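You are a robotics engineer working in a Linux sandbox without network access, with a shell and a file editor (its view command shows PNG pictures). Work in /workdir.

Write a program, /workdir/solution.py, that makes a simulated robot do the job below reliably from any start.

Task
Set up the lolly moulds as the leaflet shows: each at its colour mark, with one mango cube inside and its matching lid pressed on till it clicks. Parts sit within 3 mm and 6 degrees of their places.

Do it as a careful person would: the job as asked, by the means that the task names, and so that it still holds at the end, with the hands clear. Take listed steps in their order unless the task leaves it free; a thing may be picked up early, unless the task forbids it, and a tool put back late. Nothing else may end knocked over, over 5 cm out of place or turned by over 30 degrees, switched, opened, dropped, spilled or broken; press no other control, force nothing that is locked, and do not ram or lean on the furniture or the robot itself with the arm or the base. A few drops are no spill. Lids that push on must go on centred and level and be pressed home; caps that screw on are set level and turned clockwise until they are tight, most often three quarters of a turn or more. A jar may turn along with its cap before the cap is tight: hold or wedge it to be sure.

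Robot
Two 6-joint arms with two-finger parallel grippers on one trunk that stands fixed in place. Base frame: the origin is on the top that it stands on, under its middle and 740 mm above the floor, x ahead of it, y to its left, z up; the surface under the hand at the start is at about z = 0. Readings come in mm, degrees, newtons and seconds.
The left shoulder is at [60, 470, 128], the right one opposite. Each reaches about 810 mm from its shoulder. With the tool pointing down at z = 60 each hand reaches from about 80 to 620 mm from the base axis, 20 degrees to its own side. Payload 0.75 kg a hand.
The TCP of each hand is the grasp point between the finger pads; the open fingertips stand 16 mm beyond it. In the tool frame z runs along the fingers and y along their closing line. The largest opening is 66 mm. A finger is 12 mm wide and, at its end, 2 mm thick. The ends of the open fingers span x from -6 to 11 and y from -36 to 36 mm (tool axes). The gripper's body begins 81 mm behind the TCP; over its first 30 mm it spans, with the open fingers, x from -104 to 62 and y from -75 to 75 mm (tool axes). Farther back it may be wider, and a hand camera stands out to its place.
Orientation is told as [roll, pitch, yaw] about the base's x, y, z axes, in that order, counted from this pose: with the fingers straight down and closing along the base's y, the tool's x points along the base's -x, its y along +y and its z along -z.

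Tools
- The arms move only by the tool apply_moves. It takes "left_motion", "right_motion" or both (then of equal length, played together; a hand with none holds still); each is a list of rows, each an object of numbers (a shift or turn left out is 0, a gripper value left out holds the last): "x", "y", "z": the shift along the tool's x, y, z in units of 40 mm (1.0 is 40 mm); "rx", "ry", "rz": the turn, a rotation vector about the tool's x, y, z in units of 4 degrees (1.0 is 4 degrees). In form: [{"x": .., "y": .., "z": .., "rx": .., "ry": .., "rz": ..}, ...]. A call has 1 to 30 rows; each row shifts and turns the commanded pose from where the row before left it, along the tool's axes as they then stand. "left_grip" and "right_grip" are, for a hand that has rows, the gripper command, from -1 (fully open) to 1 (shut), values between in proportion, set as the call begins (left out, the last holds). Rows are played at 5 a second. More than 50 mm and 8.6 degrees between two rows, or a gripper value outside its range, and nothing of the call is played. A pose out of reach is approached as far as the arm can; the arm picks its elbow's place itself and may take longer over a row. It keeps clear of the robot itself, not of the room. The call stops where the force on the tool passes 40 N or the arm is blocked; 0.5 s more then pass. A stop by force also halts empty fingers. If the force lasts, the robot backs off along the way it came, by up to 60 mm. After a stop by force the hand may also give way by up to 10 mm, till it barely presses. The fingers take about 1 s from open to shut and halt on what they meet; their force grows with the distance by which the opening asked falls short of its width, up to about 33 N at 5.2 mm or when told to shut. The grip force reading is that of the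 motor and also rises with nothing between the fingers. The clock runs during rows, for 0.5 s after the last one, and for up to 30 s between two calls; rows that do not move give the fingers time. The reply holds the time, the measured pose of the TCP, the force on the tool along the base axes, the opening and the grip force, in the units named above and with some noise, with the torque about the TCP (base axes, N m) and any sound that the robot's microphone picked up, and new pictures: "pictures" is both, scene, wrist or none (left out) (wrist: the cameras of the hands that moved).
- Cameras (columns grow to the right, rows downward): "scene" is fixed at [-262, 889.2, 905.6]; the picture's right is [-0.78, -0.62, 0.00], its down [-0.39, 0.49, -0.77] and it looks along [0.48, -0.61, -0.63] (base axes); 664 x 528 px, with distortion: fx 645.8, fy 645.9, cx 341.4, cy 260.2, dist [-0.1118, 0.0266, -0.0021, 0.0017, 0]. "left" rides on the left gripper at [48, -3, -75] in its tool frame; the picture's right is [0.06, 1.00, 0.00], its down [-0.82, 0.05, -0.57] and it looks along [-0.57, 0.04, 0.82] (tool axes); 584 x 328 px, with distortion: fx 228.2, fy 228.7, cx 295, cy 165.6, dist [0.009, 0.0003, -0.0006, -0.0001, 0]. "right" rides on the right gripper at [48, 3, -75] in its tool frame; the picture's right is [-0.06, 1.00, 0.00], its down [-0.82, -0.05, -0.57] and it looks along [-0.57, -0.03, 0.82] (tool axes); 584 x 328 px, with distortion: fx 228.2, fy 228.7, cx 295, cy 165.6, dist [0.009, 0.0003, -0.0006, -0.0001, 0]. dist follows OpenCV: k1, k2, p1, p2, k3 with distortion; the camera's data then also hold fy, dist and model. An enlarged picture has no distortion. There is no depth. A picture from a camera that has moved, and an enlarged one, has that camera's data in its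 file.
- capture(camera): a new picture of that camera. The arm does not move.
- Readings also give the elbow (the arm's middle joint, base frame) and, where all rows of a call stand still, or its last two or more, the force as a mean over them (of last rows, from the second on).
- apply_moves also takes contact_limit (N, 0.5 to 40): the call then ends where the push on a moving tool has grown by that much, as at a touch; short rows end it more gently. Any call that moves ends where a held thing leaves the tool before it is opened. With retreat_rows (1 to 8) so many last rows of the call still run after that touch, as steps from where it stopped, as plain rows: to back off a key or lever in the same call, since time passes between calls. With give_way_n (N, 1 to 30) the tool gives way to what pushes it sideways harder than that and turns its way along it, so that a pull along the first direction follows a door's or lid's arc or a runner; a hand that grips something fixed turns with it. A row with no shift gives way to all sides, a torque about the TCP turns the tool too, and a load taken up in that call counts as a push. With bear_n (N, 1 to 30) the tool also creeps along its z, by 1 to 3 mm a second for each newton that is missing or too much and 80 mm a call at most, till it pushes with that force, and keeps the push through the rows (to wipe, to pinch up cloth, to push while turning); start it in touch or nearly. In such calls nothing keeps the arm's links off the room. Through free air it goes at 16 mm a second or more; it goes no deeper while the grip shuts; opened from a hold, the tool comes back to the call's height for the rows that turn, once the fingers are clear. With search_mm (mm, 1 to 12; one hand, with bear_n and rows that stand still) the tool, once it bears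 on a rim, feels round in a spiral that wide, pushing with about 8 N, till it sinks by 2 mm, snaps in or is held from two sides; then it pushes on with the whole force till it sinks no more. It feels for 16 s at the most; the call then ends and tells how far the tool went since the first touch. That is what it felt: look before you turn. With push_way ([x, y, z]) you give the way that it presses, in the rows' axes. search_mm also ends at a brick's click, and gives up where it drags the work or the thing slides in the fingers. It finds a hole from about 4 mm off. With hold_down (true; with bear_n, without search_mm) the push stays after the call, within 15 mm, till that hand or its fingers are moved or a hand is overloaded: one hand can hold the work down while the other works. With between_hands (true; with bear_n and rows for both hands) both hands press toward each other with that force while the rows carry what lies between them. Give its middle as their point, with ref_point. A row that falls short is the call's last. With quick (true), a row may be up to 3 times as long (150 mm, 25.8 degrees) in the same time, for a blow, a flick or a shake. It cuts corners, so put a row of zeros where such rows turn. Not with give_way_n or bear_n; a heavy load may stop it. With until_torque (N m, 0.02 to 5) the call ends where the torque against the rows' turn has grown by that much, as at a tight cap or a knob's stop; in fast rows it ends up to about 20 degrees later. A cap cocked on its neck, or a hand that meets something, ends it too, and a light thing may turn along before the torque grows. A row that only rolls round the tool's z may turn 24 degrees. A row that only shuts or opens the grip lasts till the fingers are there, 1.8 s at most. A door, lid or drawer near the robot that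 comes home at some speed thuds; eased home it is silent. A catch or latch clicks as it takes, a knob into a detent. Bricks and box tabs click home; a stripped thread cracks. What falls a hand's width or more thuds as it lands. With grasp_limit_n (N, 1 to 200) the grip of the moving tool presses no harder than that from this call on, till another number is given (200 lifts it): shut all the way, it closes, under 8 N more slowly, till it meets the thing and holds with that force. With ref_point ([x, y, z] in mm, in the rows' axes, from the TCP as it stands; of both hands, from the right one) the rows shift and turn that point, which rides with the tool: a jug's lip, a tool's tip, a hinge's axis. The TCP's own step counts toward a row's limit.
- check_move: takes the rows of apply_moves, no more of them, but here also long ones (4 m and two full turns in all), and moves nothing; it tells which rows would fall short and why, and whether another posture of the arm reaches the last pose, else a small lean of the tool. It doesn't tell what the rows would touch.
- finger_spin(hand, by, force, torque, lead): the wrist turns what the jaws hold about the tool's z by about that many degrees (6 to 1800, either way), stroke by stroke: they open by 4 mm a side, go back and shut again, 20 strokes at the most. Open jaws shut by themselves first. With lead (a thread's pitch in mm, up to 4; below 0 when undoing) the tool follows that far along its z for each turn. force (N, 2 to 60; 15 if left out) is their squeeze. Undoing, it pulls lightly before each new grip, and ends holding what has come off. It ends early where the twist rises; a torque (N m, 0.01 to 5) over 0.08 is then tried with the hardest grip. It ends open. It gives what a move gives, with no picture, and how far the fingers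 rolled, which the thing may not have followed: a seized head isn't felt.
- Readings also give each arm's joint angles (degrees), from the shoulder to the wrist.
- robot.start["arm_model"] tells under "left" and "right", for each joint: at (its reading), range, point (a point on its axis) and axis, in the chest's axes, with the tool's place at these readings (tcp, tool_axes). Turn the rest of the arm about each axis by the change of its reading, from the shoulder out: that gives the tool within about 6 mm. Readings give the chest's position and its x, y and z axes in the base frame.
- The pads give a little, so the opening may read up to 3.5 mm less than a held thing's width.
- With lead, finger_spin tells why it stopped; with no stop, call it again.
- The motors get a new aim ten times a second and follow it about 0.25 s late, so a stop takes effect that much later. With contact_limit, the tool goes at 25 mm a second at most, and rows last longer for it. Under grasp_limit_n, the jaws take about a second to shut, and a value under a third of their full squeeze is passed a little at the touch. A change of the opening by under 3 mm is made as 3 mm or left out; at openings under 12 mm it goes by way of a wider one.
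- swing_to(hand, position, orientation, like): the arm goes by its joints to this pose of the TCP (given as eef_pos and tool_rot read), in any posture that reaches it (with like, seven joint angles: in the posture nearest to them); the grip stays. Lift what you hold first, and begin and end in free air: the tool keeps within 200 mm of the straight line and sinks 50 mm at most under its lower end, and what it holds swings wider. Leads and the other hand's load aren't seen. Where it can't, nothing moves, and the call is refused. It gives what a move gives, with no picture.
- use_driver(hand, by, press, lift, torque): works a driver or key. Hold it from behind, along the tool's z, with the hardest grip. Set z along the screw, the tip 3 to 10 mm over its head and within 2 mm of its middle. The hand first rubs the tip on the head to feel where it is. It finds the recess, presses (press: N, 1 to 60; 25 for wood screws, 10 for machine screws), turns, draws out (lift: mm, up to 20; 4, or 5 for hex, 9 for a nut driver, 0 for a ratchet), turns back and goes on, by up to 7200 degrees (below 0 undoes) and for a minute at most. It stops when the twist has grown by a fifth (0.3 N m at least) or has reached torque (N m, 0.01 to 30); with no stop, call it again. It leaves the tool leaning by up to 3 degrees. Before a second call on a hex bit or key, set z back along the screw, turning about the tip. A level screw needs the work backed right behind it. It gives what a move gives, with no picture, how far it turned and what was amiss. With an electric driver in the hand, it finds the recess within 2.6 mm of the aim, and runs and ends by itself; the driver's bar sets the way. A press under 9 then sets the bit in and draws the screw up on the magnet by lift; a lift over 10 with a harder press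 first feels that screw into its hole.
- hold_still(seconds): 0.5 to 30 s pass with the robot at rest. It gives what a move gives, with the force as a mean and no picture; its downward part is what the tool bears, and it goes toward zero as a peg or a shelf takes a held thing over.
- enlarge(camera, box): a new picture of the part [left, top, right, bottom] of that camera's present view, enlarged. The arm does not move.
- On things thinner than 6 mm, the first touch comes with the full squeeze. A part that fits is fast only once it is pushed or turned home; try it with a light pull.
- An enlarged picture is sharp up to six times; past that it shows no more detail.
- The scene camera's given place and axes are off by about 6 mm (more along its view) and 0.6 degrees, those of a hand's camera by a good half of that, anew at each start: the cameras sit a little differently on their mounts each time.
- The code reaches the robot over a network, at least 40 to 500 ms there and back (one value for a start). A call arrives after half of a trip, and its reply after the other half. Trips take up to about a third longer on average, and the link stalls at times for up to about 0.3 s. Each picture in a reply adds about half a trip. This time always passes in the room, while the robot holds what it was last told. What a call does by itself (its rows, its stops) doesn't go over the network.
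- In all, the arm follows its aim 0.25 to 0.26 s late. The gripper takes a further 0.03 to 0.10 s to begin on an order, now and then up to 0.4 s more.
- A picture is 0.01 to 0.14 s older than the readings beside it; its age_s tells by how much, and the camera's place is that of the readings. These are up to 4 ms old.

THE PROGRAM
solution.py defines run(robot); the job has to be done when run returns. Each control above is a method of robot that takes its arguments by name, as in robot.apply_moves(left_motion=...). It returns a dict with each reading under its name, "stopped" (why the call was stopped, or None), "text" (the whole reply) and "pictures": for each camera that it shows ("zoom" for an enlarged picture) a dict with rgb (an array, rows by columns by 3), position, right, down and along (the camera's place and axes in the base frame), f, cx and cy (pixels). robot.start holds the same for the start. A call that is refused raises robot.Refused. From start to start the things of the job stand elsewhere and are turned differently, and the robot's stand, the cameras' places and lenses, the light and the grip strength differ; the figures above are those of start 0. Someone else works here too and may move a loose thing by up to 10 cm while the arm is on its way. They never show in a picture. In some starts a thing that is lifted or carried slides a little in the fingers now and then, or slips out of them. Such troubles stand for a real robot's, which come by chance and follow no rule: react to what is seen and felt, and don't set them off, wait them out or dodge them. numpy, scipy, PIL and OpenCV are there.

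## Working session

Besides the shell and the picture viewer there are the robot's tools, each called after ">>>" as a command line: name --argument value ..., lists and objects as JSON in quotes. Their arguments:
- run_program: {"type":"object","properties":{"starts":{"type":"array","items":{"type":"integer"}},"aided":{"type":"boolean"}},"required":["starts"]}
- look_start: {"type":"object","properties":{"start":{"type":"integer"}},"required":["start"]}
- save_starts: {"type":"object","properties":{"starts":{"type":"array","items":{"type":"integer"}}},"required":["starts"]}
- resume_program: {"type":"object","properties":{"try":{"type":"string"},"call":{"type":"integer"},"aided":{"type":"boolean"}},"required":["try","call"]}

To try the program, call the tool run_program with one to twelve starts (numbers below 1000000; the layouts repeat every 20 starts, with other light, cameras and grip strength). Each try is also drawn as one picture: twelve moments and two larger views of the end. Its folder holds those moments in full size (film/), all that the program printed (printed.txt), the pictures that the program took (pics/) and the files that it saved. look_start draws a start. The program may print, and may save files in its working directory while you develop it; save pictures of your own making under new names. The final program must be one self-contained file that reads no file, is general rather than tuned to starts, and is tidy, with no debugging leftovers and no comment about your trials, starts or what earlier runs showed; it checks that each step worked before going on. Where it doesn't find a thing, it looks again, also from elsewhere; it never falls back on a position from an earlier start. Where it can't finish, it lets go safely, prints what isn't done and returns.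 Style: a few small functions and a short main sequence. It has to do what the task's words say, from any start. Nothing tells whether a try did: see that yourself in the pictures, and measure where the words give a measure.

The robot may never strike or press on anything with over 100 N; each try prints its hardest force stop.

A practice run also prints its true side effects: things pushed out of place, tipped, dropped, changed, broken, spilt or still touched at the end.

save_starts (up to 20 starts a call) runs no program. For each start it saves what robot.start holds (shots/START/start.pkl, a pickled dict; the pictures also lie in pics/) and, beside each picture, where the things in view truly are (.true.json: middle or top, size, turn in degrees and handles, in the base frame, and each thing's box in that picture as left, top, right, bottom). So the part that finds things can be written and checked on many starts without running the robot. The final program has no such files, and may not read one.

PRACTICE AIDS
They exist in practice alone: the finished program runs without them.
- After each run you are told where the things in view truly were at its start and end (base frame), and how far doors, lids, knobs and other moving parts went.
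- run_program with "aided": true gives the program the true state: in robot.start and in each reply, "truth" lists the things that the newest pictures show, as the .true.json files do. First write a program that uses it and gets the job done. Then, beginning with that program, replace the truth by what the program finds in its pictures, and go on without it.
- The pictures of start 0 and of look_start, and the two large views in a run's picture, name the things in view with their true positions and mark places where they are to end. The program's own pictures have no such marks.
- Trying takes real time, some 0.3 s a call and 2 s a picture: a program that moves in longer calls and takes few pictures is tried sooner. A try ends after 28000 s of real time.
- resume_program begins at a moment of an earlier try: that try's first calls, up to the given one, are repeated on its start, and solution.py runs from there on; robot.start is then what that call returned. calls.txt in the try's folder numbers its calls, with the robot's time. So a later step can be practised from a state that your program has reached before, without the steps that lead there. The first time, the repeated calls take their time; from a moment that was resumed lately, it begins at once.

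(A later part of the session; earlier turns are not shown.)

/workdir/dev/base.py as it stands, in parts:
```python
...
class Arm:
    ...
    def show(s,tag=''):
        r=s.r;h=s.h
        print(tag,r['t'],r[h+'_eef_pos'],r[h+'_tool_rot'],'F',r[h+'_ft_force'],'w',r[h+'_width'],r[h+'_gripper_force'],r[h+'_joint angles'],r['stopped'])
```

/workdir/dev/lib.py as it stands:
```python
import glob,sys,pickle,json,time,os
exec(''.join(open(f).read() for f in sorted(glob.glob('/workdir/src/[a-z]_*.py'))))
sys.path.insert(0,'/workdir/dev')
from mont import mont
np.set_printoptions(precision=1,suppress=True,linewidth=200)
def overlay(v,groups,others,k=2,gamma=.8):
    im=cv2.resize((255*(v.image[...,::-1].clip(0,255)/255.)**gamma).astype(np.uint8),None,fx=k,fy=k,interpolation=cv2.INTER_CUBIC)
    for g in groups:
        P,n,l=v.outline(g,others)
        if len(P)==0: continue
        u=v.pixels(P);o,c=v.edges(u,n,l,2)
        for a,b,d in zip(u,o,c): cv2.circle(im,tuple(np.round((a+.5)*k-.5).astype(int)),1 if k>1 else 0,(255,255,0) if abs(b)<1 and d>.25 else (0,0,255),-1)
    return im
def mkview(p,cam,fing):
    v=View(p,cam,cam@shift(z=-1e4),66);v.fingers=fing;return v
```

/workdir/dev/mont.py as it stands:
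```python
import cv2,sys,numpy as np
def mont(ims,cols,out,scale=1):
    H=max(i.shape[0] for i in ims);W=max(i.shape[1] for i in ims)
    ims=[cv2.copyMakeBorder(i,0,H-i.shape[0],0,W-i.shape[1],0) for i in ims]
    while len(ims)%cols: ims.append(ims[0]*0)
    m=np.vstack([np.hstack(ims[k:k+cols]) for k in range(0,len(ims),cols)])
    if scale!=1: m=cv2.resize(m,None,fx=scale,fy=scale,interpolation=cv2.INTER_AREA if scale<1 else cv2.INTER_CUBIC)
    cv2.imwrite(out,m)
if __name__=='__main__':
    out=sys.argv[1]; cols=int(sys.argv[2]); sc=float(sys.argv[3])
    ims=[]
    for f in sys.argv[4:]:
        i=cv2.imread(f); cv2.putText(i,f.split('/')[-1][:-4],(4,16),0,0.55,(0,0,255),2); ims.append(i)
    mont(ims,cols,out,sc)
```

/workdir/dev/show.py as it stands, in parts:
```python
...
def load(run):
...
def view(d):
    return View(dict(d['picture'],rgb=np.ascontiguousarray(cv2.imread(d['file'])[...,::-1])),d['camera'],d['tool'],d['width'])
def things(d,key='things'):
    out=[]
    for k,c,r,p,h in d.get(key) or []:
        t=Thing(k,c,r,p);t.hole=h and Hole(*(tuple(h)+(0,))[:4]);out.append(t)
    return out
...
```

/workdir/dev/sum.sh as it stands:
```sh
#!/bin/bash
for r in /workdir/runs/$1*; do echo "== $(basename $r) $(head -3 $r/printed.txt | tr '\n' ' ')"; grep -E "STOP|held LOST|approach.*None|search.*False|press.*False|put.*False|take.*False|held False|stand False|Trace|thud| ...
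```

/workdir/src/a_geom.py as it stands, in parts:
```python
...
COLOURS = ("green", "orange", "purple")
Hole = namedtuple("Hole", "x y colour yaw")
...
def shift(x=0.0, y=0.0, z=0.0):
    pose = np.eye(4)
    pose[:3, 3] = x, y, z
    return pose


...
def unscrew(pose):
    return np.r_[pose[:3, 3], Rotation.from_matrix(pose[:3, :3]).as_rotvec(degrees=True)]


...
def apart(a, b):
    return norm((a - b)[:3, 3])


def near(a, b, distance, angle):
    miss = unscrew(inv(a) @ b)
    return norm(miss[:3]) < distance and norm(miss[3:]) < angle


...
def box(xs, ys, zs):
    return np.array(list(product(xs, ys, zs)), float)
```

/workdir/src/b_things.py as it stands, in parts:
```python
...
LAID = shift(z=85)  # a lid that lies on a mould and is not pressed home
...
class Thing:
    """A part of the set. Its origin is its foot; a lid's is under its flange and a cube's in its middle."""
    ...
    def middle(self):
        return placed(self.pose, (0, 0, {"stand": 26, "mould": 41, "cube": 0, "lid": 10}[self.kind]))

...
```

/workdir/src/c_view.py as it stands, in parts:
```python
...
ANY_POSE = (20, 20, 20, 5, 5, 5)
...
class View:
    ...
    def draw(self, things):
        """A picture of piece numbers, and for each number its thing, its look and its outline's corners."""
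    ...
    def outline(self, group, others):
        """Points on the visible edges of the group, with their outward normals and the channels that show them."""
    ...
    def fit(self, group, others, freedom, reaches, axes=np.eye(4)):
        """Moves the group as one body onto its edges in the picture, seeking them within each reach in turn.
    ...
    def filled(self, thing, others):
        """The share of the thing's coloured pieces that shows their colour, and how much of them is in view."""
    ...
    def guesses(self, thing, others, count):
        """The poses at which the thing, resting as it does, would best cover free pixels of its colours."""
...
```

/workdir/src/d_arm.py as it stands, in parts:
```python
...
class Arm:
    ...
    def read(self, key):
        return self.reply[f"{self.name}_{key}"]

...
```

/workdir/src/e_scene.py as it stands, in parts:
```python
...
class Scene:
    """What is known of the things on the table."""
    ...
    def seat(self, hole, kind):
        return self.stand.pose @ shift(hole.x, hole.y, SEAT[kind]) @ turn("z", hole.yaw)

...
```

View /tmp/z.png

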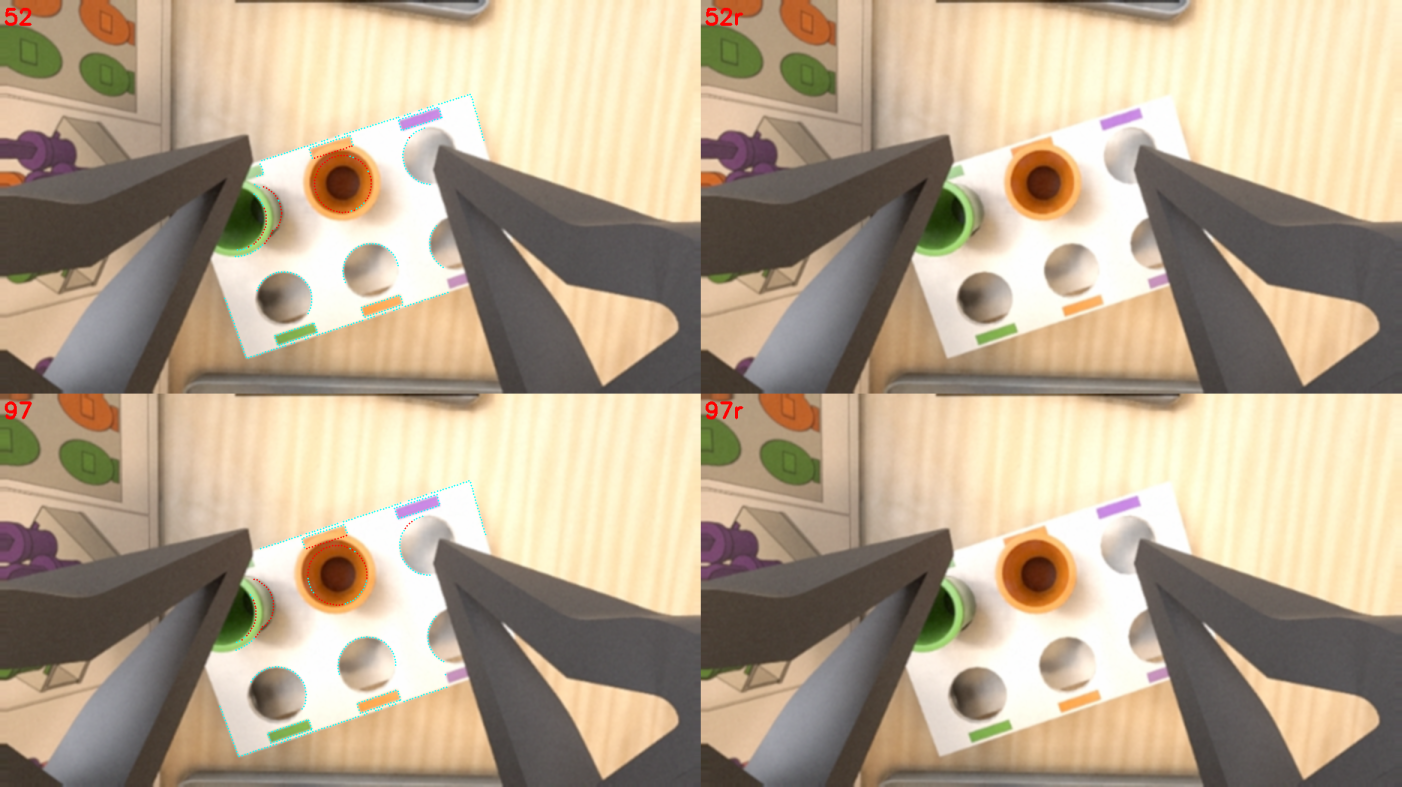

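```bash
cd /workdir; cat > dev/chk2.py <<'E'
import sys,re
src=open('/workdir/dev/show.py').read().split("if __name__")[0]; exec(src)
col={c[0]:c for c in COLOURS}
rows=[]
for r in sorted(glob.glob('/workdir/runs/02[01]*')):
    r=os.path.basename(r);D=load(r);k=None
    for l in open(f'/workdir/runs/{r}/log.txt'):
        m=re.match(r'\[\d+\] look (\d+)',l)
        if m: k=int(m[1])
        m=re.match(r'\[(\d+)\] check \((\w+) H(\S+),(\S+),(\w),(\d+) ?(\w*)\) -> (\w+)',l)
        if not m or m[2]=='cube': continue
        d=D['views'][k];T=things(d);sc=Scene();sc.things=T;hole=Hole(int(m[3]),int(m[4]),col[m[5]],int(m[6]));v=view(d)
        kind=m[2];seat=sc.seat(hole,kind)
        T=[t for t in T if not(t.kind==kind and apart(t.pose,seat)<20)]
        t=Thing(kind,hole.colour,LAID,seat,hole)
        s=v.fit([t],T,(6,6,5,2,2,3),(12,8,6,4,3,0))[0]
        rows.append((kind,hole.colour,m[8],round(s,2),round(v.filled(t,T)[0],2),r,k))
for kind in('mould','lid'):
  for c in COLOURS:
    R=[x for x in rows if x[:2]==(kind,c)]
    print(kind,c,len(R),'lowest score',sorted((x[3],x[5][4:],x[6],x[2]) for x in R)[:3],'lowest fill',sorted((float(x[4]),x[5][4:],x[6],x[2]) for x in R)[:5])
E
python3 dev/chk2.py 2>&1 | sed 's/np.float64//g'
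```

```text
mould green 49 lowest score [((0.13), 'start44', 95, 'False'), ((0.5), 'start44', 148, 'False'), ((0.5), 'start44', 200, 'False')] lowest fill [(0.009999999776482582, 'start44', 148, 'False'), (0.009999999776482582, 'start44', 200, 'False'), (0.07999999821186066, 'start44', 95, 'False'), (0.7799999713897705, 'start26', 72, 'True'), (0.7900000214576721, 'start26', 49, 'True')]
mould orange 60 lowest score [((0.48), 'start44', 345, 'False'), ((0.49), 'start44', 96, 'False'), ((0.49), 'start44', 301, 'False')] lowest fill [(0.0, 'start44', 96, 'False'), (0.0, 'start44', 149, 'False'), (0.0, 'start44', 201, 'False'), (0.0, 'start44', 251, 'False'), (0.0, 'start44', 301, 'False')]
mould purple 52 lowest score [((0.49), 'start44', 98, 'False'), ((0.5), 'start44', 99, 'False'), ((0.5), 'start44', 151, 'False')] lowest fill [(0.019999999552965164, 'start44', 98, 'False'), (0.019999999552965164, 'start44', 203, 'False'), (0.029999999329447746, 'start44', 151, 'False'), (0.029999999329447746, 'start44', 253, 'False'), (0.07000000029802322, 'start44', 99, 'False')]
lid green 45 lowest score [((0.81), 'start33', 107, 'True'), ((0.84), 'start39', 92, 'True'), ((0.84), 'start40', 96, 'True')] lowest fill [(0.8899999856948853, 'start20', 93, 'True'), (0.8999999761581421, 'start27', 109, 'True'), (0.8999999761581421, 'start36', 110, 'True'), (0.8999999761581421, 'start49', 103, 'True'), (0.9100000262260437, 'start20', 98, 'True')]
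lid orange 61 lowest score [(0.0, 'start28', 158, 'False'), (0.0, 'start28', 159, 'False'), (0.0, 'start28', 212, 'False')] lowest fill [(0.0, 'start28', 158, 'False'), (0.0, 'start28', 159, 'False'), (0.0, 'start28', 212, 'False'), (0.0, 'start28', 213, 'False'), (0.0, 'start28', 263, 'False')]
lid purple 49 lowest score [((0.83), 'start25', 92, 'True'), ((0.84), 'start43', 122, 'True'), ((0.85), 'start25', 107, 'True')] lowest fill [(0.9700000286102295, 'start26', 124, 'True'), (0.9800000190734863, 'start27', 93, 'True'), (0.9800000190734863, 'start35', 98, 'True'), (0.9800000190734863, 'start39', 108, 'True'), (0.9800000190734863, 'start40', 120, 'True')]
```

```bash
cd /workdir; cat >> dev/chk2.py <<'E'
print()
for x in rows:
    if x[0]=='mould' and (x[5].endswith('44') and x[6]<160 or (x[1]=='orange' and x[4]<0.5 and x[2]=='True')): print(*x)
E
python3 dev/chk2.py 2>&1 | tail -n +8
```

```text
mould orange True 1.0 0.46 020_start25 37
mould orange True 0.99 0.18 020_start25 52
mould orange True 0.99 0.44 020_start28 58
mould orange True 1.0 0.44 020_start35 43
mould orange True 1.0 0.27 020_start42 35
mould orange True 0.99 0.44 021_start28 57
mould green True 1.0 0.91 021_start44 47
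mould orange False 0.99 0.05 021_start44 52
mould green False 0.13 0.08 021_start44 95
mould orange False 0.49 0.0 021_start44 96
mould orange False 0.99 0.09 021_start44 97
mould purple False 0.49 0.02 021_start44 98
mould purple False 0.5 0.07 021_start44 99
mould orange False 0.96 0.01 021_start44 105
mould green False 0.5 0.01 021_start44 148
mould orange False 0.5 0.0 021_start44 149
mould orange False 1.0 0.08 021_start44 150
mould purple False 0.5 0.03 021_start44 151
mould purple False 0.5 0.07 021_start44 152
mould purple True 1.0 0.99 021_start44 157
```

```bash
cd /workdir; cat > dev/pix.py <<'E'
import sys,re
src=open('/workdir/dev/show.py').read().split("if __name__")[0]; exec(src)
rng=np.random.default_rng(0);out={}
for r in sorted(glob.glob('/workdir/runs/02[01]*')):
    r=os.path.basename(r);D=load(r);V=D['views']
    if r.endswith('51'): continue
    V=V[24:50] if r.endswith('44') else V[24::2]
    for d in V:
        T=things(d)
        if len(T)<15: continue
        v=view(d);num,pieces=v.draw(T)
        er=cv2.erode((num).astype(np.float32),np.ones((5,5)))==cv2.dilate(num.astype(np.float32),np.ones((5,5)))
        for n,(t,look,c) in enumerate(pieces[:-1]):
            if n==0: m=cv2.erode((num==0).astype(np.uint8),np.ones((15,15)))>0;key='back';k=600
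            else:
                if look is None or norm(t.middle()-v.eye)>380: continue
                m=(num==n)&er;key=t.kind+'_'+str(look)+('_'+t.colour if look=='dark' else '');k=30
            P=v.image[m]
            if len(P)>4: out.setdefault(key,[]).append(np.c_[P[rng.integers(len(P),size=k)],np.full(k,int(r.split('start')[1]))].astype(np.float32))
pickle.dump({k:np.concatenate(x) for k,x in out.items()},open('/tmp/pix.pkl','wb'))
print({k:sum(map(len,x)) for k,x in out.items()})
E
time python3 dev/pix.py; python3 -c "import matplotlib; print(matplotlib.__version__)"
```

```text
{'back': 732000, 'mould_orange': 48030, 'mould_dark_orange': 22740, 'mould_purple': 38370, 'mould_dark_purple': 16680, 'mould_green': 44490, 'cube_mango': 30270, 'mould_dark_green': 21420, 'stand_white': 19650, 'stand_dark_white': 13140, 'stand_green': 13260, 'stand_orange': 14940, 'stand_purple': 13650, 'lid_green': 29370, 'lid_orange': 20460, 'lid_purple': 23310}
real	0m40.611s
user	0m41.846s
sys	0m1.903s
Traceback (most recent call last):
  File "<string>", line 1, in <module>
    import matplotlib; print(matplotlib.__version__)
    ^^^^^^^^^^^^^^^^^
ModuleNotFoundError: No module named 'matplotlib'
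```

```bash
cd /workdir; cat > dev/pixplot.py <<'E'
import pickle,numpy as np,cv2
X=pickle.load(open('/tmp/pix.pkl','rb'))
keys=['back','stand_white','cube_mango','mould_orange','lid_orange','stand_orange']
S=260;rows=[]
for clip in (0,1):
    ims=[]
    for k in keys:
        P=X[k];P=P[(P[:,0]>245)==clip]
        r,g,b=(P[:,:3]/(P[:,:3].max(1,keepdims=True)+8)).T
        H=np.histogram2d(b/np.maximum(r,.01),g/np.maximum(r,.01),bins=65,range=((0,1.083),(0,1.083)))[0]
        im=cv2.applyColorMap((255*np.log1p(H)/np.log1p(H.max()+1)).astype(np.uint8),cv2.COLORMAP_TURBO)
        im=cv2.resize(im,(S,S),interpolation=0)
        for t in np.arange(0.2,1.05,.2):
            p=int(t/1.083*S);im[p,::3]=255;im[::3,p]=255
        cv2.putText(im,f'{k} {len(P)/len(X[k]):.2f}',(3,S-6),0,.5,(255,255,255),1);ims.append(im)
    rows.append(np.hstack(ims))
cv2.imwrite('/tmp/z.png',np.vstack(rows))
E
python3 dev/pixplot.py
```

```text
(no output)
```

View /tmp/z.png

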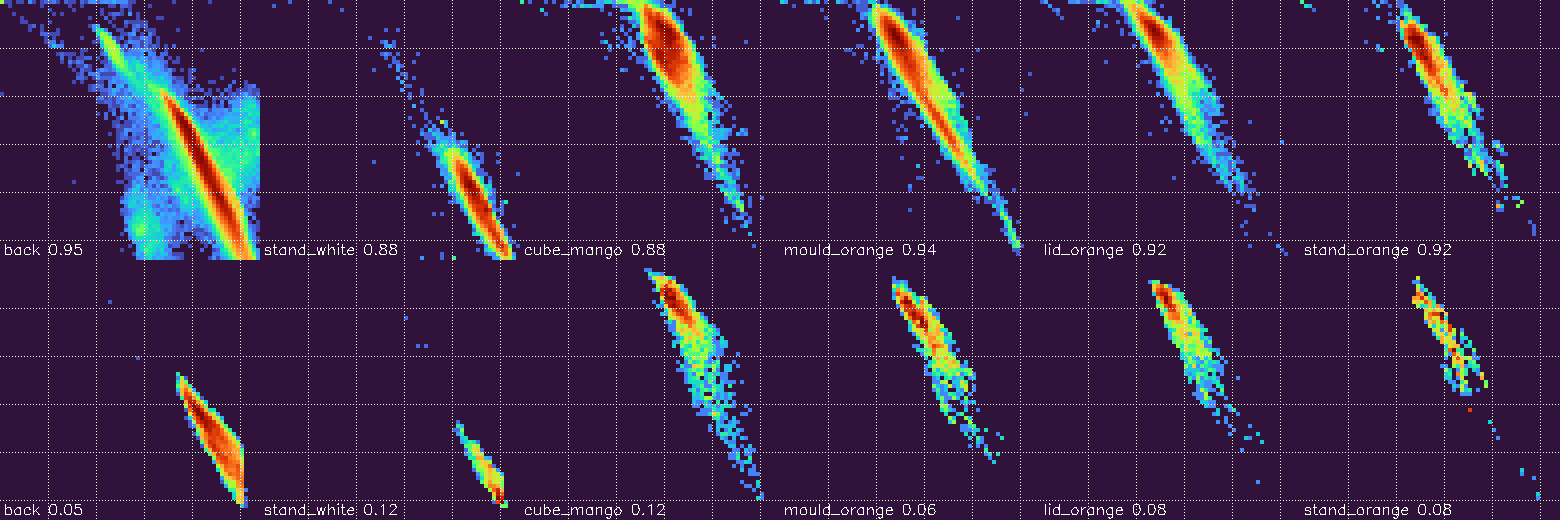

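```bash
cd /workdir; grep -E "look|adjust|calibrate|search|update|TRUE" runs/021_start51/log.txt | head -32 | cut -c1-150; python3 dev/show.py 021_start51 4 0.33 11r 12r 13r 14r 15r 16r 17r 18r 19r 20r 1r 2r
```

```text
[4] TRUE stand [378.0, -102.0] -169.0
[4] look 0 right <[328.1 -43.7 229. ] az58 t0>
[4] update +gmould@[458. 232.  45.] +gmould@[368. 223.  45.] +omould@[451. 128.  45.] +omould@[374. 136.  46.] +pmould@[452. 323.  45.]
[7] look 1 right <[198.1 -42.2 226.8] az72 t1>
[7] update +wstand@[376. -86.  31.] +pmould@[370. 324.  45.] +mcube@[283. 161.  16.] +mcube@[238. 157.  16.] +mcube@[273. 283.  16.] +mcube@[228. 278.
[7] search stand looks 2 -> True
[10] look 2 right <[379.6 -85.8 180.2] az50 t1>
[13] look 3 right <[344.2 -94.4 176.9] az-20 t10>
[16] look 4 right <[ 367.5 -134.4  176. ] az-90 t15>
[19] look 5 right <[ 367.3 -193.3  176.1] az-90 t46>
[23] look 6 right <[ 283.3 -130.7  175.6] az20 t46>
[26] look 7 right <[ 360.3 -152.2  172.9] az81 t25>
[29] look 8 right <[ 380.4 -116.5  177.8] az120 t10>
[32] look 9 right <[ 332.9 -107.9  174.1] az-169 t15>
[35] look 10 right <[ 279.2 -115.5  175.2] az-170 t46>
[39] look 11 right <[ 307.3 -176.8  178.3] az51 t50>
[43] look 12 left <[312.9   7.  169.8] az-62 t1>
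[46] look 13 left <[328.9   1.1 172.7] az-132 t10>
[49] look 14 left <[317.3 -38.9 178.7] az159 t15>
[52] look 15 left <[280.2 -64.1 170.3] az157 t45>
[55] look 16 left <[367.4  -6.7 174.6] az-92 t46>
[58] look 17 left <[318.7 -71.4 178.9] az-31 t25>
[61] look 18 left <[313.4  -9.4 178.7] az9 t10>
[64] look 19 left <[350.9 -19.5 170.6] az79 t15>
[67] look 20 left <[394.3 -18.1 175.3] az79 t45>
[71] look 21 left <[328.4 -20.6 176.2] az-61 t50>
[71] calibrate (wstand@[ 378. -108.   26.]) -> False
[75] look 22 right <[330.4 -46.7 226.5] az57 t1>
[75] update +wstand@[376. -90.  31.] +gmould@[458. 232.  45.] +gmould@[368. 224.  45.] +omould@[451. 129.  45.] +omould@[374. 136.  45.] +pmould@[452.
[75] search stand looks 1 -> True
[78] look 23 right <[376.9 -91.6 176.7] az51 t1>
[81] look 24 right <[344.5 -92.2 177.3] az-19 t10>
```

View /tmp/z.png

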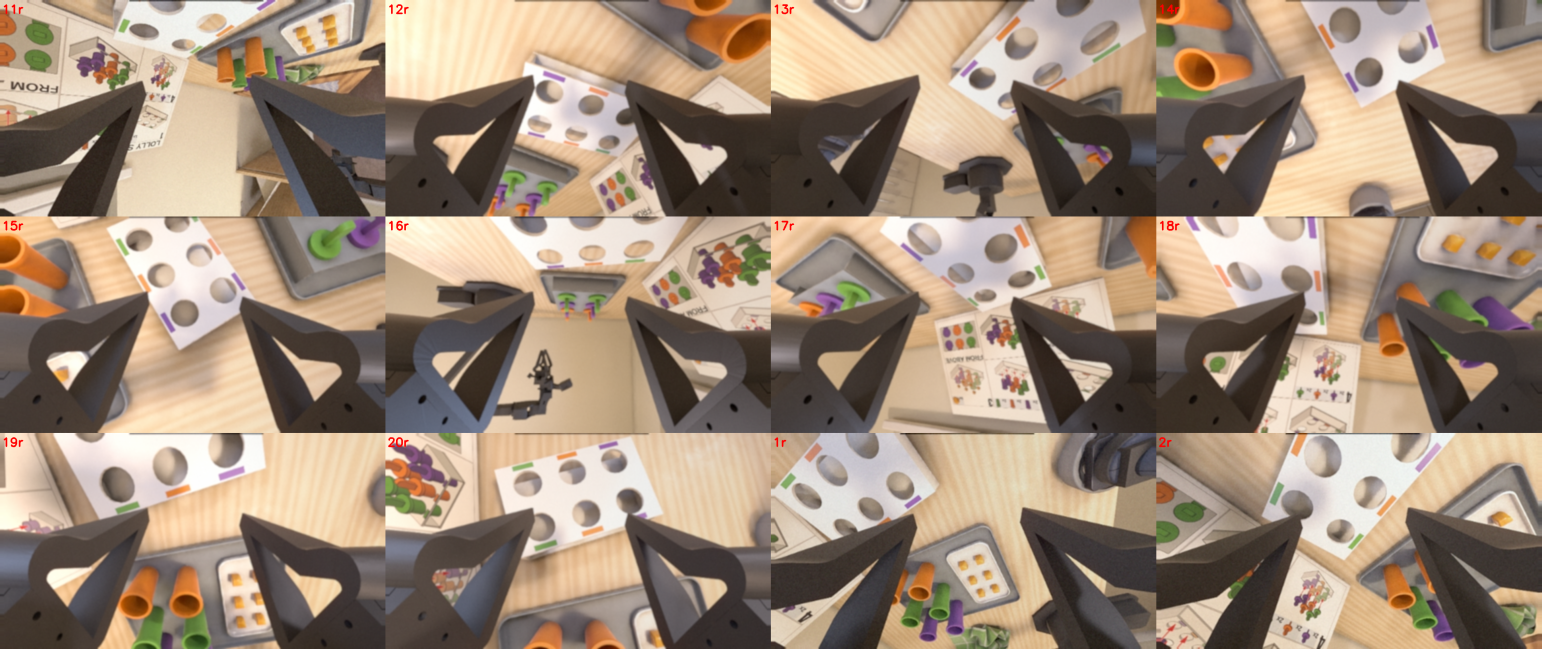

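```bash
cd /workdir; cat > dev/calall.py <<'E'
import sys,re
src=open('/workdir/dev/show.py').read().split("if __name__")[0]; exec(src)
out=[]
for r in sorted(glob.glob('/workdir/runs/02[01]*'))[int(sys.argv[1])::2]:
    r=os.path.basename(r);D=load(r);L=open(f'/workdir/runs/{r}/log.txt').read().split('\n')
    i=[n for n,l in enumerate(L) if '] calibrate' in l][0]
    ks=[int(m[1]) for l in L[:i] if (m:=re.match(r'\[\d+\] look (\d+)',l))][-20:]
    for k in ks:
        d=D['views'][k];v=view(d);st=[t for t in things(d,'before') if t.kind=='stand'][0]
        seen=Thing('stand','white',st.rest);F=[]
        for seen.pose in [shift(*s)@st.pose for s in box((0,-20,20),(0,-20,20),[0])]+v.guesses(seen,[],4):
            s,inf=v.fit([seen],[],ANY_POSE,(10,10,8,6,5,4,3,3,0,0));F.append((s,float(v.filled(seen,[])[0]),seen.pose,len(list(v.outline([seen],[]))[0])))
        out.append((r,k,st.pose,F))
pickle.dump(out,open(f'/tmp/cal{sys.argv[1]}.pkl','wb'))
E
(OMP_NUM_THREADS=1 python3 dev/calall.py 0 & OMP_NUM_THREADS=1 python3 dev/calall.py 1; wait) ; cat > dev/calan.py <<'E'
exec(open('/workdir/dev/lib.py').read())
O=pickle.load(open('/tmp/cal0.pkl','rb'))+pickle.load(open('/tmp/cal1.pkl','rb'))
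best=[];wrong=[];first=Counter()
for r,k,p,F in O:
    b=max(F,key=lambda f:f[0]*(apart(f[2],p)<60 and near(f[2],p,999,30)));best.append((round(b[0],2),round(b[1],2),round(apart(b[2],p)),r[4:],k))
    for i,f in enumerate(F):
        if not near(f[2],b[2],4,2): wrong.append((round(f[0],2),round(f[1],2),round(apart(f[2],b[2])),round(norm(unscrew(inv(f[2])@b[2])[3:])),round(b[0],2),r[4:],k,i))
    first[next((i for i,f in enumerate(F) if f[0]>0.75),None)]+=1
P=lambda X:print(*[' '.join(map(str,x)) for x in X],sep=' | ')
print(len(O),first);P(sorted(best)[:14]);print('far');P(sorted(best,key=lambda b:-b[2])[:6]);print('wrong');P(sorted(wrong)[::-1][:30]);print('low fill',np.percentile([b[1] for b in best],[1,5,25,50]))
E
python3 dev/calan.py
```

```text
480 Counter({0: 466, 6: 5, 7: 3, 1: 3, 2: 2, 3: 1})
0.9 0.58 36 start51 15 | 0.91 0.71 9 start49 12 | 0.91 0.8 1 start49 3 | 0.92 0.75 6 start26 16 | 0.94 0.64 1 start49 14 | 0.94 0.69 14 start29 11 | 0.96 0.57 2 start42 1 | 0.96 0.76 3 start29 2 | 0.97 0.44 0 start44 17 | 0.97 0.5 13 start28 9 | 0.97 0.52 9 start44 11 | 0.97 0.61 0 start28 16 | 0.97 0.69 4 start28 18 | 0.97 0.73 7 start40 12
far
0.9 0.58 36 start51 15 | 0.99 0.59 29 start51 17 | 0.98 0.83 27 start51 14 | 0.98 0.57 25 start51 12 | 1.0 0.49 24 start28 17 | 1.0 0.69 24 start28 18
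wrong
0.84 0.68 141 180 1.0 start28 13 10 | 0.82 0.67 141 180 1.0 start28 13 10 | 0.68 0.61 141 180 1.0 start33 5 12 | 0.67 0.62 13 6 1.0 start29 14 1 | 0.67 0.61 14 6 0.99 start49 15 1 | 0.67 0.6 9 6 1.0 start44 18 6 | 0.67 0.55 142 180 1.0 start25 12 12 | 0.67 0.53 12 9 1.0 start44 18 3 | 0.65 0.65 140 180 1.0 start41 7 10 | 0.65 0.46 22 1 1.0 start25 15 8 | 0.64 0.39 23 5 0.99 start41 20 5 | 0.64 0.33 19 5 1.0 start25 20 2 | 0.64 0.29 24 3 1.0 start51 11 4 | 0.63 0.71 5 2 0.98 start43 28 6 | 0.63 0.55 7 2 0.99 start49 11 4 | 0.63 0.49 15 11 1.0 start52 13 3 | 0.63 0.44 15 11 0.98 start20 18 3 | 0.63 0.36 23 6 1.0 start47 15 6 | 0.63 0.35 22 6 1.0 start47 15 8 | 0.63 0.33 27 7 1.0 start51 16 8 | 0.63 0.32 28 4 0.99 start29 10 8 | 0.63 0.27 25 3 1.0 start50 22 5 | 0.62 0.65 140 180 1.0 start26 18 11 | 0.62 0.64 5 3 0.98 start35 12 7 | 0.62 0.63 20 18 0.99 start51 19 6 | 0.62 0.48 16 12 0.98 start39 14 3 | 0.62 0.47 16 12 1.0 start33 4 1 | 0.62 0.4 20 3 0.97 start28 16 4 | 0.62 0.4 19 3 0.99 start28 16 4 | 0.62 0.37 21 5 1.0 start51 11 7
low fill [0.4 0.5 0.6 0.7]
```

```bash
cd /workdir; cat > dev/tintan.py <<'E'
import pickle,numpy as np
X=pickle.load(open('/tmp/pix.pkl','rb'))
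def old(I):
    r,g,b=(I/(I.max(1,keepdims=True)+8)).T
    return {"green": (g - np.maximum(r, b) - 0.06) / 0.12, "purple": (np.minimum(r, b) - g - 0.03) / 0.1,
                 "orange": np.minimum(r - g - 0.3, r - b - 0.42) / 0.12,
                 "mango": np.minimum(r - b - 0.5, 0.52 - r + g) / 0.1 * (r > g)}
def new(I):
    r,g,b=(I/(I.max(1,keepdims=True)+8)).T
    glare=np.clip((I[:,0]-200)/50,0,1)
    return {"green": (g - np.maximum(r, b) - 0.04) / 0.1, "purple": (np.minimum(r, b) - g - 0.03) / 0.1,
                 "orange": np.minimum(r - g - 0.29 + 0.09*glare, r - b - 0.42) / 0.12,
                 "mango": np.minimum(r - b - 0.5, 0.52 - r + g) / 0.1 * (r > g)}
if __name__=='__main__':
  for f in (old,new):
    print(f.__name__)
    for k in ['mould_orange','lid_orange','stand_orange','cube_mango','mould_green','lid_green','stand_green','mould_purple','lid_purple','stand_purple']:
        P=X[k];t=np.clip(f(P[:,:3])[k.split('_')[1]],0,1);m=t.reshape(-1,30).mean(1)
        by=sorted((round(float(t[P[:,3]==s].mean()),2),int(s)) for s in np.unique(P[:,3]))
        print(f'  {k:14}',np.percentile(m,[1,5,25,50]).round(2),by[:4])
    P=X['back']
    for c in ('orange','mango','green','purple'):
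        t=np.clip(f(P[:,:3])[c],0,1);print('  back',c,sorted(((round(float(t[P[:,3]==s].mean()),3),int(s)) for s in np.unique(P[:,3])),reverse=True)[:5])
E
python3 dev/tintan.py
```

```text
old
  mould_orange   [0.   0.   0.56 0.92] [(0.51, 25), (0.57, 52), (0.61, 42), (0.64, 43)]
  lid_orange     [0.23 0.54 0.87 0.98] [(0.63, 44), (0.67, 25), (0.8, 42), (0.86, 28)]
  stand_orange   [0.   0.03 0.81 1.  ] [(0.25, 44), (0.6, 52), (0.62, 25), (0.69, 43)]
  cube_mango     [0.41 0.67 0.87 0.95] [(0.82, 26), (0.85, 25), (0.85, 43), (0.86, 52)]
  mould_green    [0.   0.   0.72 0.96] [(0.69, 49), (0.7, 20), (0.72, 26), (0.72, 39)]
  lid_green      [0.   0.75 0.95 1.  ] [(0.87, 39), (0.91, 26), (0.91, 40), (0.92, 35)]
  stand_green    [0.   0.18 0.94 1.  ] [(0.71, 49), (0.72, 50), (0.77, 45), (0.8, 36)]
  mould_purple   [0.   0.15 0.94 1.  ] [(0.81, 50), (0.84, 41), (0.85, 39), (0.85, 49)]
  lid_purple     [0.55 0.84 1.   1.  ] [(0.92, 29), (0.93, 26), (0.94, 45), (0.95, 40)]
  stand_purple   [0.06 0.67 1.   1.  ] [(0.82, 39), (0.9, 35), (0.91, 52), (0.92, 47)]
  back orange [(0.019, 44), (0.01, 35), (0.009, 36), (0.009, 29), (0.009, 28)]
  back mango [(0.13, 44), (0.04, 26), (0.04, 20), (0.011, 36), (0.01, 28)]
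  back green [(0.01, 40), (0.01, 36), (0.01, 28), (0.009, 52), (0.009, 35)]
  back purple [(0.007, 40), (0.007, 35), (0.007, 29), (0.006, 28), (0.005, 49)]
new
  mould_orange   [0.   0.   0.72 0.98] [(0.62, 25), (0.64, 52), (0.7, 43), (0.74, 35)]
  lid_orange     [0.31 0.7  0.95 1.  ] [(0.79, 44), (0.84, 25), (0.87, 42), (0.91, 45)]
  stand_orange   [0.   0.3  0.96 1.  ] [(0.67, 44), (0.69, 52), (0.83, 43), (0.84, 35)]
  cube_mango     [0.41 0.67 0.87 0.95] [(0.82, 26), (0.85, 25), (0.85, 43), (0.86, 52)]
  mould_green    [0.   0.   0.86 0.99] [(0.74, 49), (0.75, 20), (0.76, 39), (0.78, 26)]
  lid_green      [0.05 0.81 0.97 1.  ] [(0.9, 39), (0.92, 35), (0.92, 52), (0.93, 26)]
  stand_green    [0.   0.37 0.99 1.  ] [(0.75, 50), (0.81, 49), (0.83, 45), (0.87, 26)]
  mould_purple   [0.   0.15 0.94 1.  ] [(0.81, 50), (0.84, 41), (0.85, 39), (0.85, 49)]
  lid_purple     [0.55 0.84 1.   1.  ] [(0.92, 29), (0.93, 26), (0.94, 45), (0.95, 40)]
  stand_purple   [0.06 0.67 1.   1.  ] [(0.82, 39), (0.9, 35), (0.91, 52), (0.92, 47)]
  back orange [(0.025, 44), (0.011, 49), (0.01, 35), (0.009, 36), (0.009, 29)]
  back mango [(0.13, 44), (0.04, 26), (0.04, 20), (0.011, 36), (0.01, 28)]
  back green [(0.012, 40), (0.012, 36), (0.012, 28), (0.01, 52), (0.01, 35)]
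  back purple [(0.007, 40), (0.007, 35), (0.007, 29), (0.006, 28), (0.005, 49)]
```

```bash
cd /workdir; cat > dev/cont.py <<'E'
import glob,re,sys,numpy as np
for r in sorted(glob.glob('/workdir/runs/'+sys.argv[1]+'*')):
    E={};out=[];last=None
    for l in open(r+'/log.txt'):
        if m:=re.match(r'\[\d+\] contents \w+ (\S+)',l): last=float(m[1])
        if m:=re.match(r'\[\d+\] check \((\w+) H(\S+?,\S+?),(\w),\d+ ?\w*\) -> (\w+)',l):
            if m[1]=='mould' and m[4]=='True': E[m[2]]=last
            if m[1]=='cube': out.append(f'{m[3]}{last-E[m[2]]:.2f}')
    print(r[-8:],*sorted(out))
E
python3 dev/cont.py '02[01]'; dev/sum.sh 021 6 110 | grep -v "^$" | head -70
```

```text
_start20 g0.57 g0.60 o0.17 o0.32 p0.50 p0.54
_start25 g0.58 g0.65 o0.20 o0.32 p0.55 p0.57
_start26 g0.65 g0.66 o0.15 o0.33 p0.50 p0.58
_start27 g0.52 g0.53 o0.25 o0.30 p0.54 p0.57
_start28 g0.37 g0.59 o0.21 o0.24 p0.60 p0.64
_start29 g0.48 g0.55 o0.15 o0.17 p0.47 p0.65
_start33 g0.58 g0.61 o0.18 o0.22 p0.46 p0.65
_start35 g0.50 g0.60 o0.12 o0.26 p0.54 p0.57
_start36 g0.46 g0.49 o0.20 o0.22 p0.41 p0.56
_start39 g0.58 g0.73 o0.27 o0.37 p0.58 p0.63
_start41 g0.60 g0.61 o0.21 o0.27 p0.52 p0.68
_start42 g0.48 g0.58 o0.10 o0.17 p0.56 p0.68
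_start26 g0.54 g0.58 o0.18 o0.22 p0.49 p0.67
_start28 g0.44 g0.54 o0.18 o0.22 p0.51 p0.54
_start40 g0.52 g0.65 o0.22 o0.32 p0.58 p0.60
_start43 g0.54 g0.55 o0.17 o0.18 p0.48 p0.49
_start44
_start45 g0.54 g0.59 o0.14 o0.17 p0.49 p0.55
_start46 g0.53 g0.72 o0.17 o0.22 p0.50 p0.61
_start47 g0.46 g0.60 o0.17 o0.18 p0.48 p0.49
_start49 g0.52 g0.66 o0.18 o0.28 p0.48 p0.65
_start50 g0.50 g0.62 o0.17 o0.19 p0.58 p0.62
_start51
_start52 g0.56 g0.59 o0.26 o0.29 p0.53 p0.53
== 021_start26 {'put': 2, 'stand': 7, 'touch': 45} calls 1207 looks 137 real 1759 cpu 98 
[168] put (left H70,35,p,0) -> False
[943] put (right H-70,35,g,0) -> False
[991] stand False [0. 0. 0.] 0.0
[991] stand False [0. 0. 0.] 0.0
[991] stand False [0. 0. 0.] 0.0
[991] stand False [0. 0. 0.] 0.0
== 021_start28 {'touch': 36, 'relay': 1} calls 1127 looks 129 real 1774 cpu 100 
== 021_start40 {'put': 3, 'touch': 98} calls 1827 looks 121 real 2294 cpu 81 
[775] put (right H-70,-35,g,0) -> False
[1319] put (right H0,-35,o,0) -> False
[1695] put (right H70,35,p,0) -> False
== 021_start43 {'touch': 7} calls 853 looks 138 real 1352 cpu 127 
== 021_start44 Not done: the moulds at these marks, and the steps after them: orange, orange. {'put': 1, 'check': 25, 'appr': 3} calls 1520 looks 391 real 2073 cpu 101 
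[212] check (mould H0,35,o,0 False) -> False
[352] search mould looks 46 -> False
[355] check (mould H-70,-35,g,0) -> False
[358] check (mould H0,-35,o,0) -> False
[361] check (mould H0,35,o,0) -> False
[366] check (mould H70,-35,p,0) -> False
== 021_start45 {'touch': 31} calls 1010 looks 117 real 1424 cpu 72 
== 021_start46 {'put': 1, 'touch': 31} calls 1049 looks 131 real 1428 cpu 95 
[230] put (left H-70,35,g,0) -> False
== 021_start47 {'put': 2, 'stand': 6, 'touch': 72} calls 1505 looks 118 real 1898 cpu 77 
[791] put (right H0,35,o,0) -> False
[1014] put (right H0,35,o,0) -> False
[1423] stand False [0. 0. 0.] -0.0
[1423] stand False [0. 0. 0.] -0.0
[1423] stand False [0. 0. 0.] -0.0
[1423] stand False [0. 0. 0.] -0.0
== 021_start49 {'put': 2, 'touch': 48} calls 1217 looks 120 real 1727 cpu 80 
[145] put (left H70,-35,p,0) -> False
[159] put (left H70,-35,p,0) -> False
== 021_start50 {'put': 2, 'touch': 14} calls 868 looks 121 real 1246 cpu 81 
[263] put (left H0,35,o,0) -> False
[274] put (left H0,35,o,0) -> False
== 021_start51 Nothing is done: the stand could not be found and measured. {} calls 211 looks 65 real 626 cpu 136 
== 021_start52 {'touch': 29, 'relay': 1} calls 1052 looks 121 real 1622 cpu 76 
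```

```bash
cd /workdir; cat dev/touches.py; python3 dev/touches.py 021_start40 | cut -c1-700; python3 dev/touches.py 021_start47 | cut -c1-700
```

```text
import sys,glob,re,numpy as np
np.set_printoptions(precision=1,suppress=True,linewidth=220)
for r in sorted(glob.glob(f'/workdir/runs/{sys.argv[1]}*')):
    T=[];print(r.split('/')[-1])
    for l in open(r+'/log.txt'):
        m=re.match(r'\[\d+\] touched \[(.*)\]',l)
        if m: T.append(np.array(m[1].split(),float))
        m=re.match(r'\[(\d+)\] feel \((\w+) <\[(.*)\] az(\S+) t(\S+)>\) -> (\w+)',l)
        if m:
            T=np.array(T);az=np.radians(float(m[4]));R=np.array([[np.cos(az),np.sin(az)],[-np.sin(az),np.cos(az)]])
            print(f'   {m[1]:>5} {m[2][0]} az{m[4]:>4} t{m[5]:>3} {m[6][0]} n{len(T):2d} end{T[-1]} inTool{R@T[-1,:2]} z:',' '.join(f'{z:.0f}' for z in T[:,2]));T=[]
021_start40
     775 r az  55 t 42 F n20 end[ 2.3 -1.6  2.4] inTool[ 0.  -2.8] z: 3 3 3 3 3 3 3 3 3 3 3 3 2 2 3 2 2 2 2 2
     904 r az  56 t 43 T n10 end[ 0.3  1.2 -0.8] inTool[1.2 0.4] z: 2 2 3 3 3 2 2 3 3 -1
    1059 r az  56 t 34 T n11 end[ 0.7  2.1 -1.1] inTool[2.1 0.6] z: 2 2 2 2 2 3 3 3 2 2 -1
    1319 r az  56 t 24 F n20 end[ 2.5 -1.2  5.6] inTool[ 0.4 -2.7] z: 6 6 6 6 6 6 6 6 6 6 6 6 5 6 6 5 6 5 6 6
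    1363 r az  56 t 24 T n 3 end[0.8 0.8 2.6] inTool[ 1.1 -0.2] z: 6 6 3
    1407 r az  56 t 25 T n 1 end[ 1.3  1.1 -0.1] inTool[ 1.6 -0.5] z: -0
    1455 r az  56 t  0 T n 1 end[ 0.1  0.4 -0.1] inTool[0.4 0.1] z: -0
    1695 r az  55 t  1 F n20 end[-1.5 -3.   5.3] inTool[-3.3 -0.5] z: 6 6 5 6 6 5 6 5 6 6 6 5 6 6 6 6 5 5 6 5
    1819 r az  56 t  1 T n12 end[2.3 2.6 1.9] inTool[ 3.4 -0.5] z: 2 6 6 6 6 5 5 5 6 5 6 2
021_start47
     531 r az  -6 t 34 T n 1 end[0.8 0.5 1.6] inTool[0.7 0.6] z: 2
     791 r az 176 t 30 F n20 end[-1.4 -0.4  5.4] inTool[1.4 0.5] z: 6 6 6 6 6 6 6 6 6 6 6 6 6 5 5 6 6 6 5 5
    1014 r az 176 t 30 F n20 end[-0.9  3.3  8. ] inTool[ 1.1 -3.2] z: 6 6 6 6 6 6 6 6 6 6 8 8 8 8 8 8 8 8 8 8
    1213 r az 176 t 30 T n16 end[2.9 2.1 2. ] inTool[-2.7 -2.3] z: 6 6 6 6 6 6 6 6 5 6 5 6 6 5 6 2
    1257 r az  -5 t 12 T n 1 end[ 0.4 -0.5  1.4] inTool[ 0.4 -0.5] z: 1
    1417 r az 175 t 15 T n12 end[ 1.8 -0.1  0.5] inTool[-1.8 -0.1] z: 5 5 5 5 5 4 4 5 5 4 4 0
    1460 r az  -5 t  0 T n 1 end[ 0.4  0.1 -0.2] inTool[0.4 0.1] z: -0
    1498 r az  -5 t  0 T n 1 end[0.4 1.5 1.1] inTool[0.3 1.5] z: 1
```

```bash
cd /workdir; cat > dev/probe.py <<'E'
import sys,glob,re,numpy as np,cv2
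ims=[]
for r in sys.argv[1:]:
    T=[]
    for l in open(f'/workdir/runs/{r}/log.txt'):
        m=re.match(r'\[\d+\] touched \[(.*)\] (\S+)',l)
        if m: T.append(np.r_[np.array(m[1].split(),float),float(m[2])])
        m=re.match(r'\[(\d+)\] feel \((\w+) <\[(.*)\] az(\S+) t(\S+)>\) -> (\w+)',l)
        if m:
            if len(T)>=6:
                im=np.full((250,250,3),255,np.uint8)
                for k in range(-6,7,2): cv2.line(im,(125+20*k,0),(125+20*k,250),(220,220,220) if k else (150,150,150));cv2.line(im,(0,125+20*k),(250,125+20*k),(220,220,220) if k else (150,150,150))
                for i,t in enumerate(T):
                    p=(int(125+20*t[0]),int(125-20*t[1]));hit=m[6]=='True' and i==len(T)-1
                    cv2.circle(im,p,5,(0,160,0) if hit else (0,0,220),-1);cv2.putText(im,str(i),(p[0]+4,p[1]-3),0,.4,(0,0,0))
                cv2.putText(im,f'{r[-2:]} {m[1]} az{m[4]} t{m[5]} {m[6][0]}',(3,14),0,.5,(200,0,0));cv2.rectangle(im,(0,0),(249,249),0);ims.append(im)
            T=[]
while len(ims)%6: ims.append(ims[0]*0)
cv2.imwrite('/tmp/z.png',np.vstack([np.hstack(ims[i:i+6]) for i in range(0,len(ims),6)]))
E
python3 dev/probe.py $(ls runs | grep 021)
```

```text
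(no output)
```

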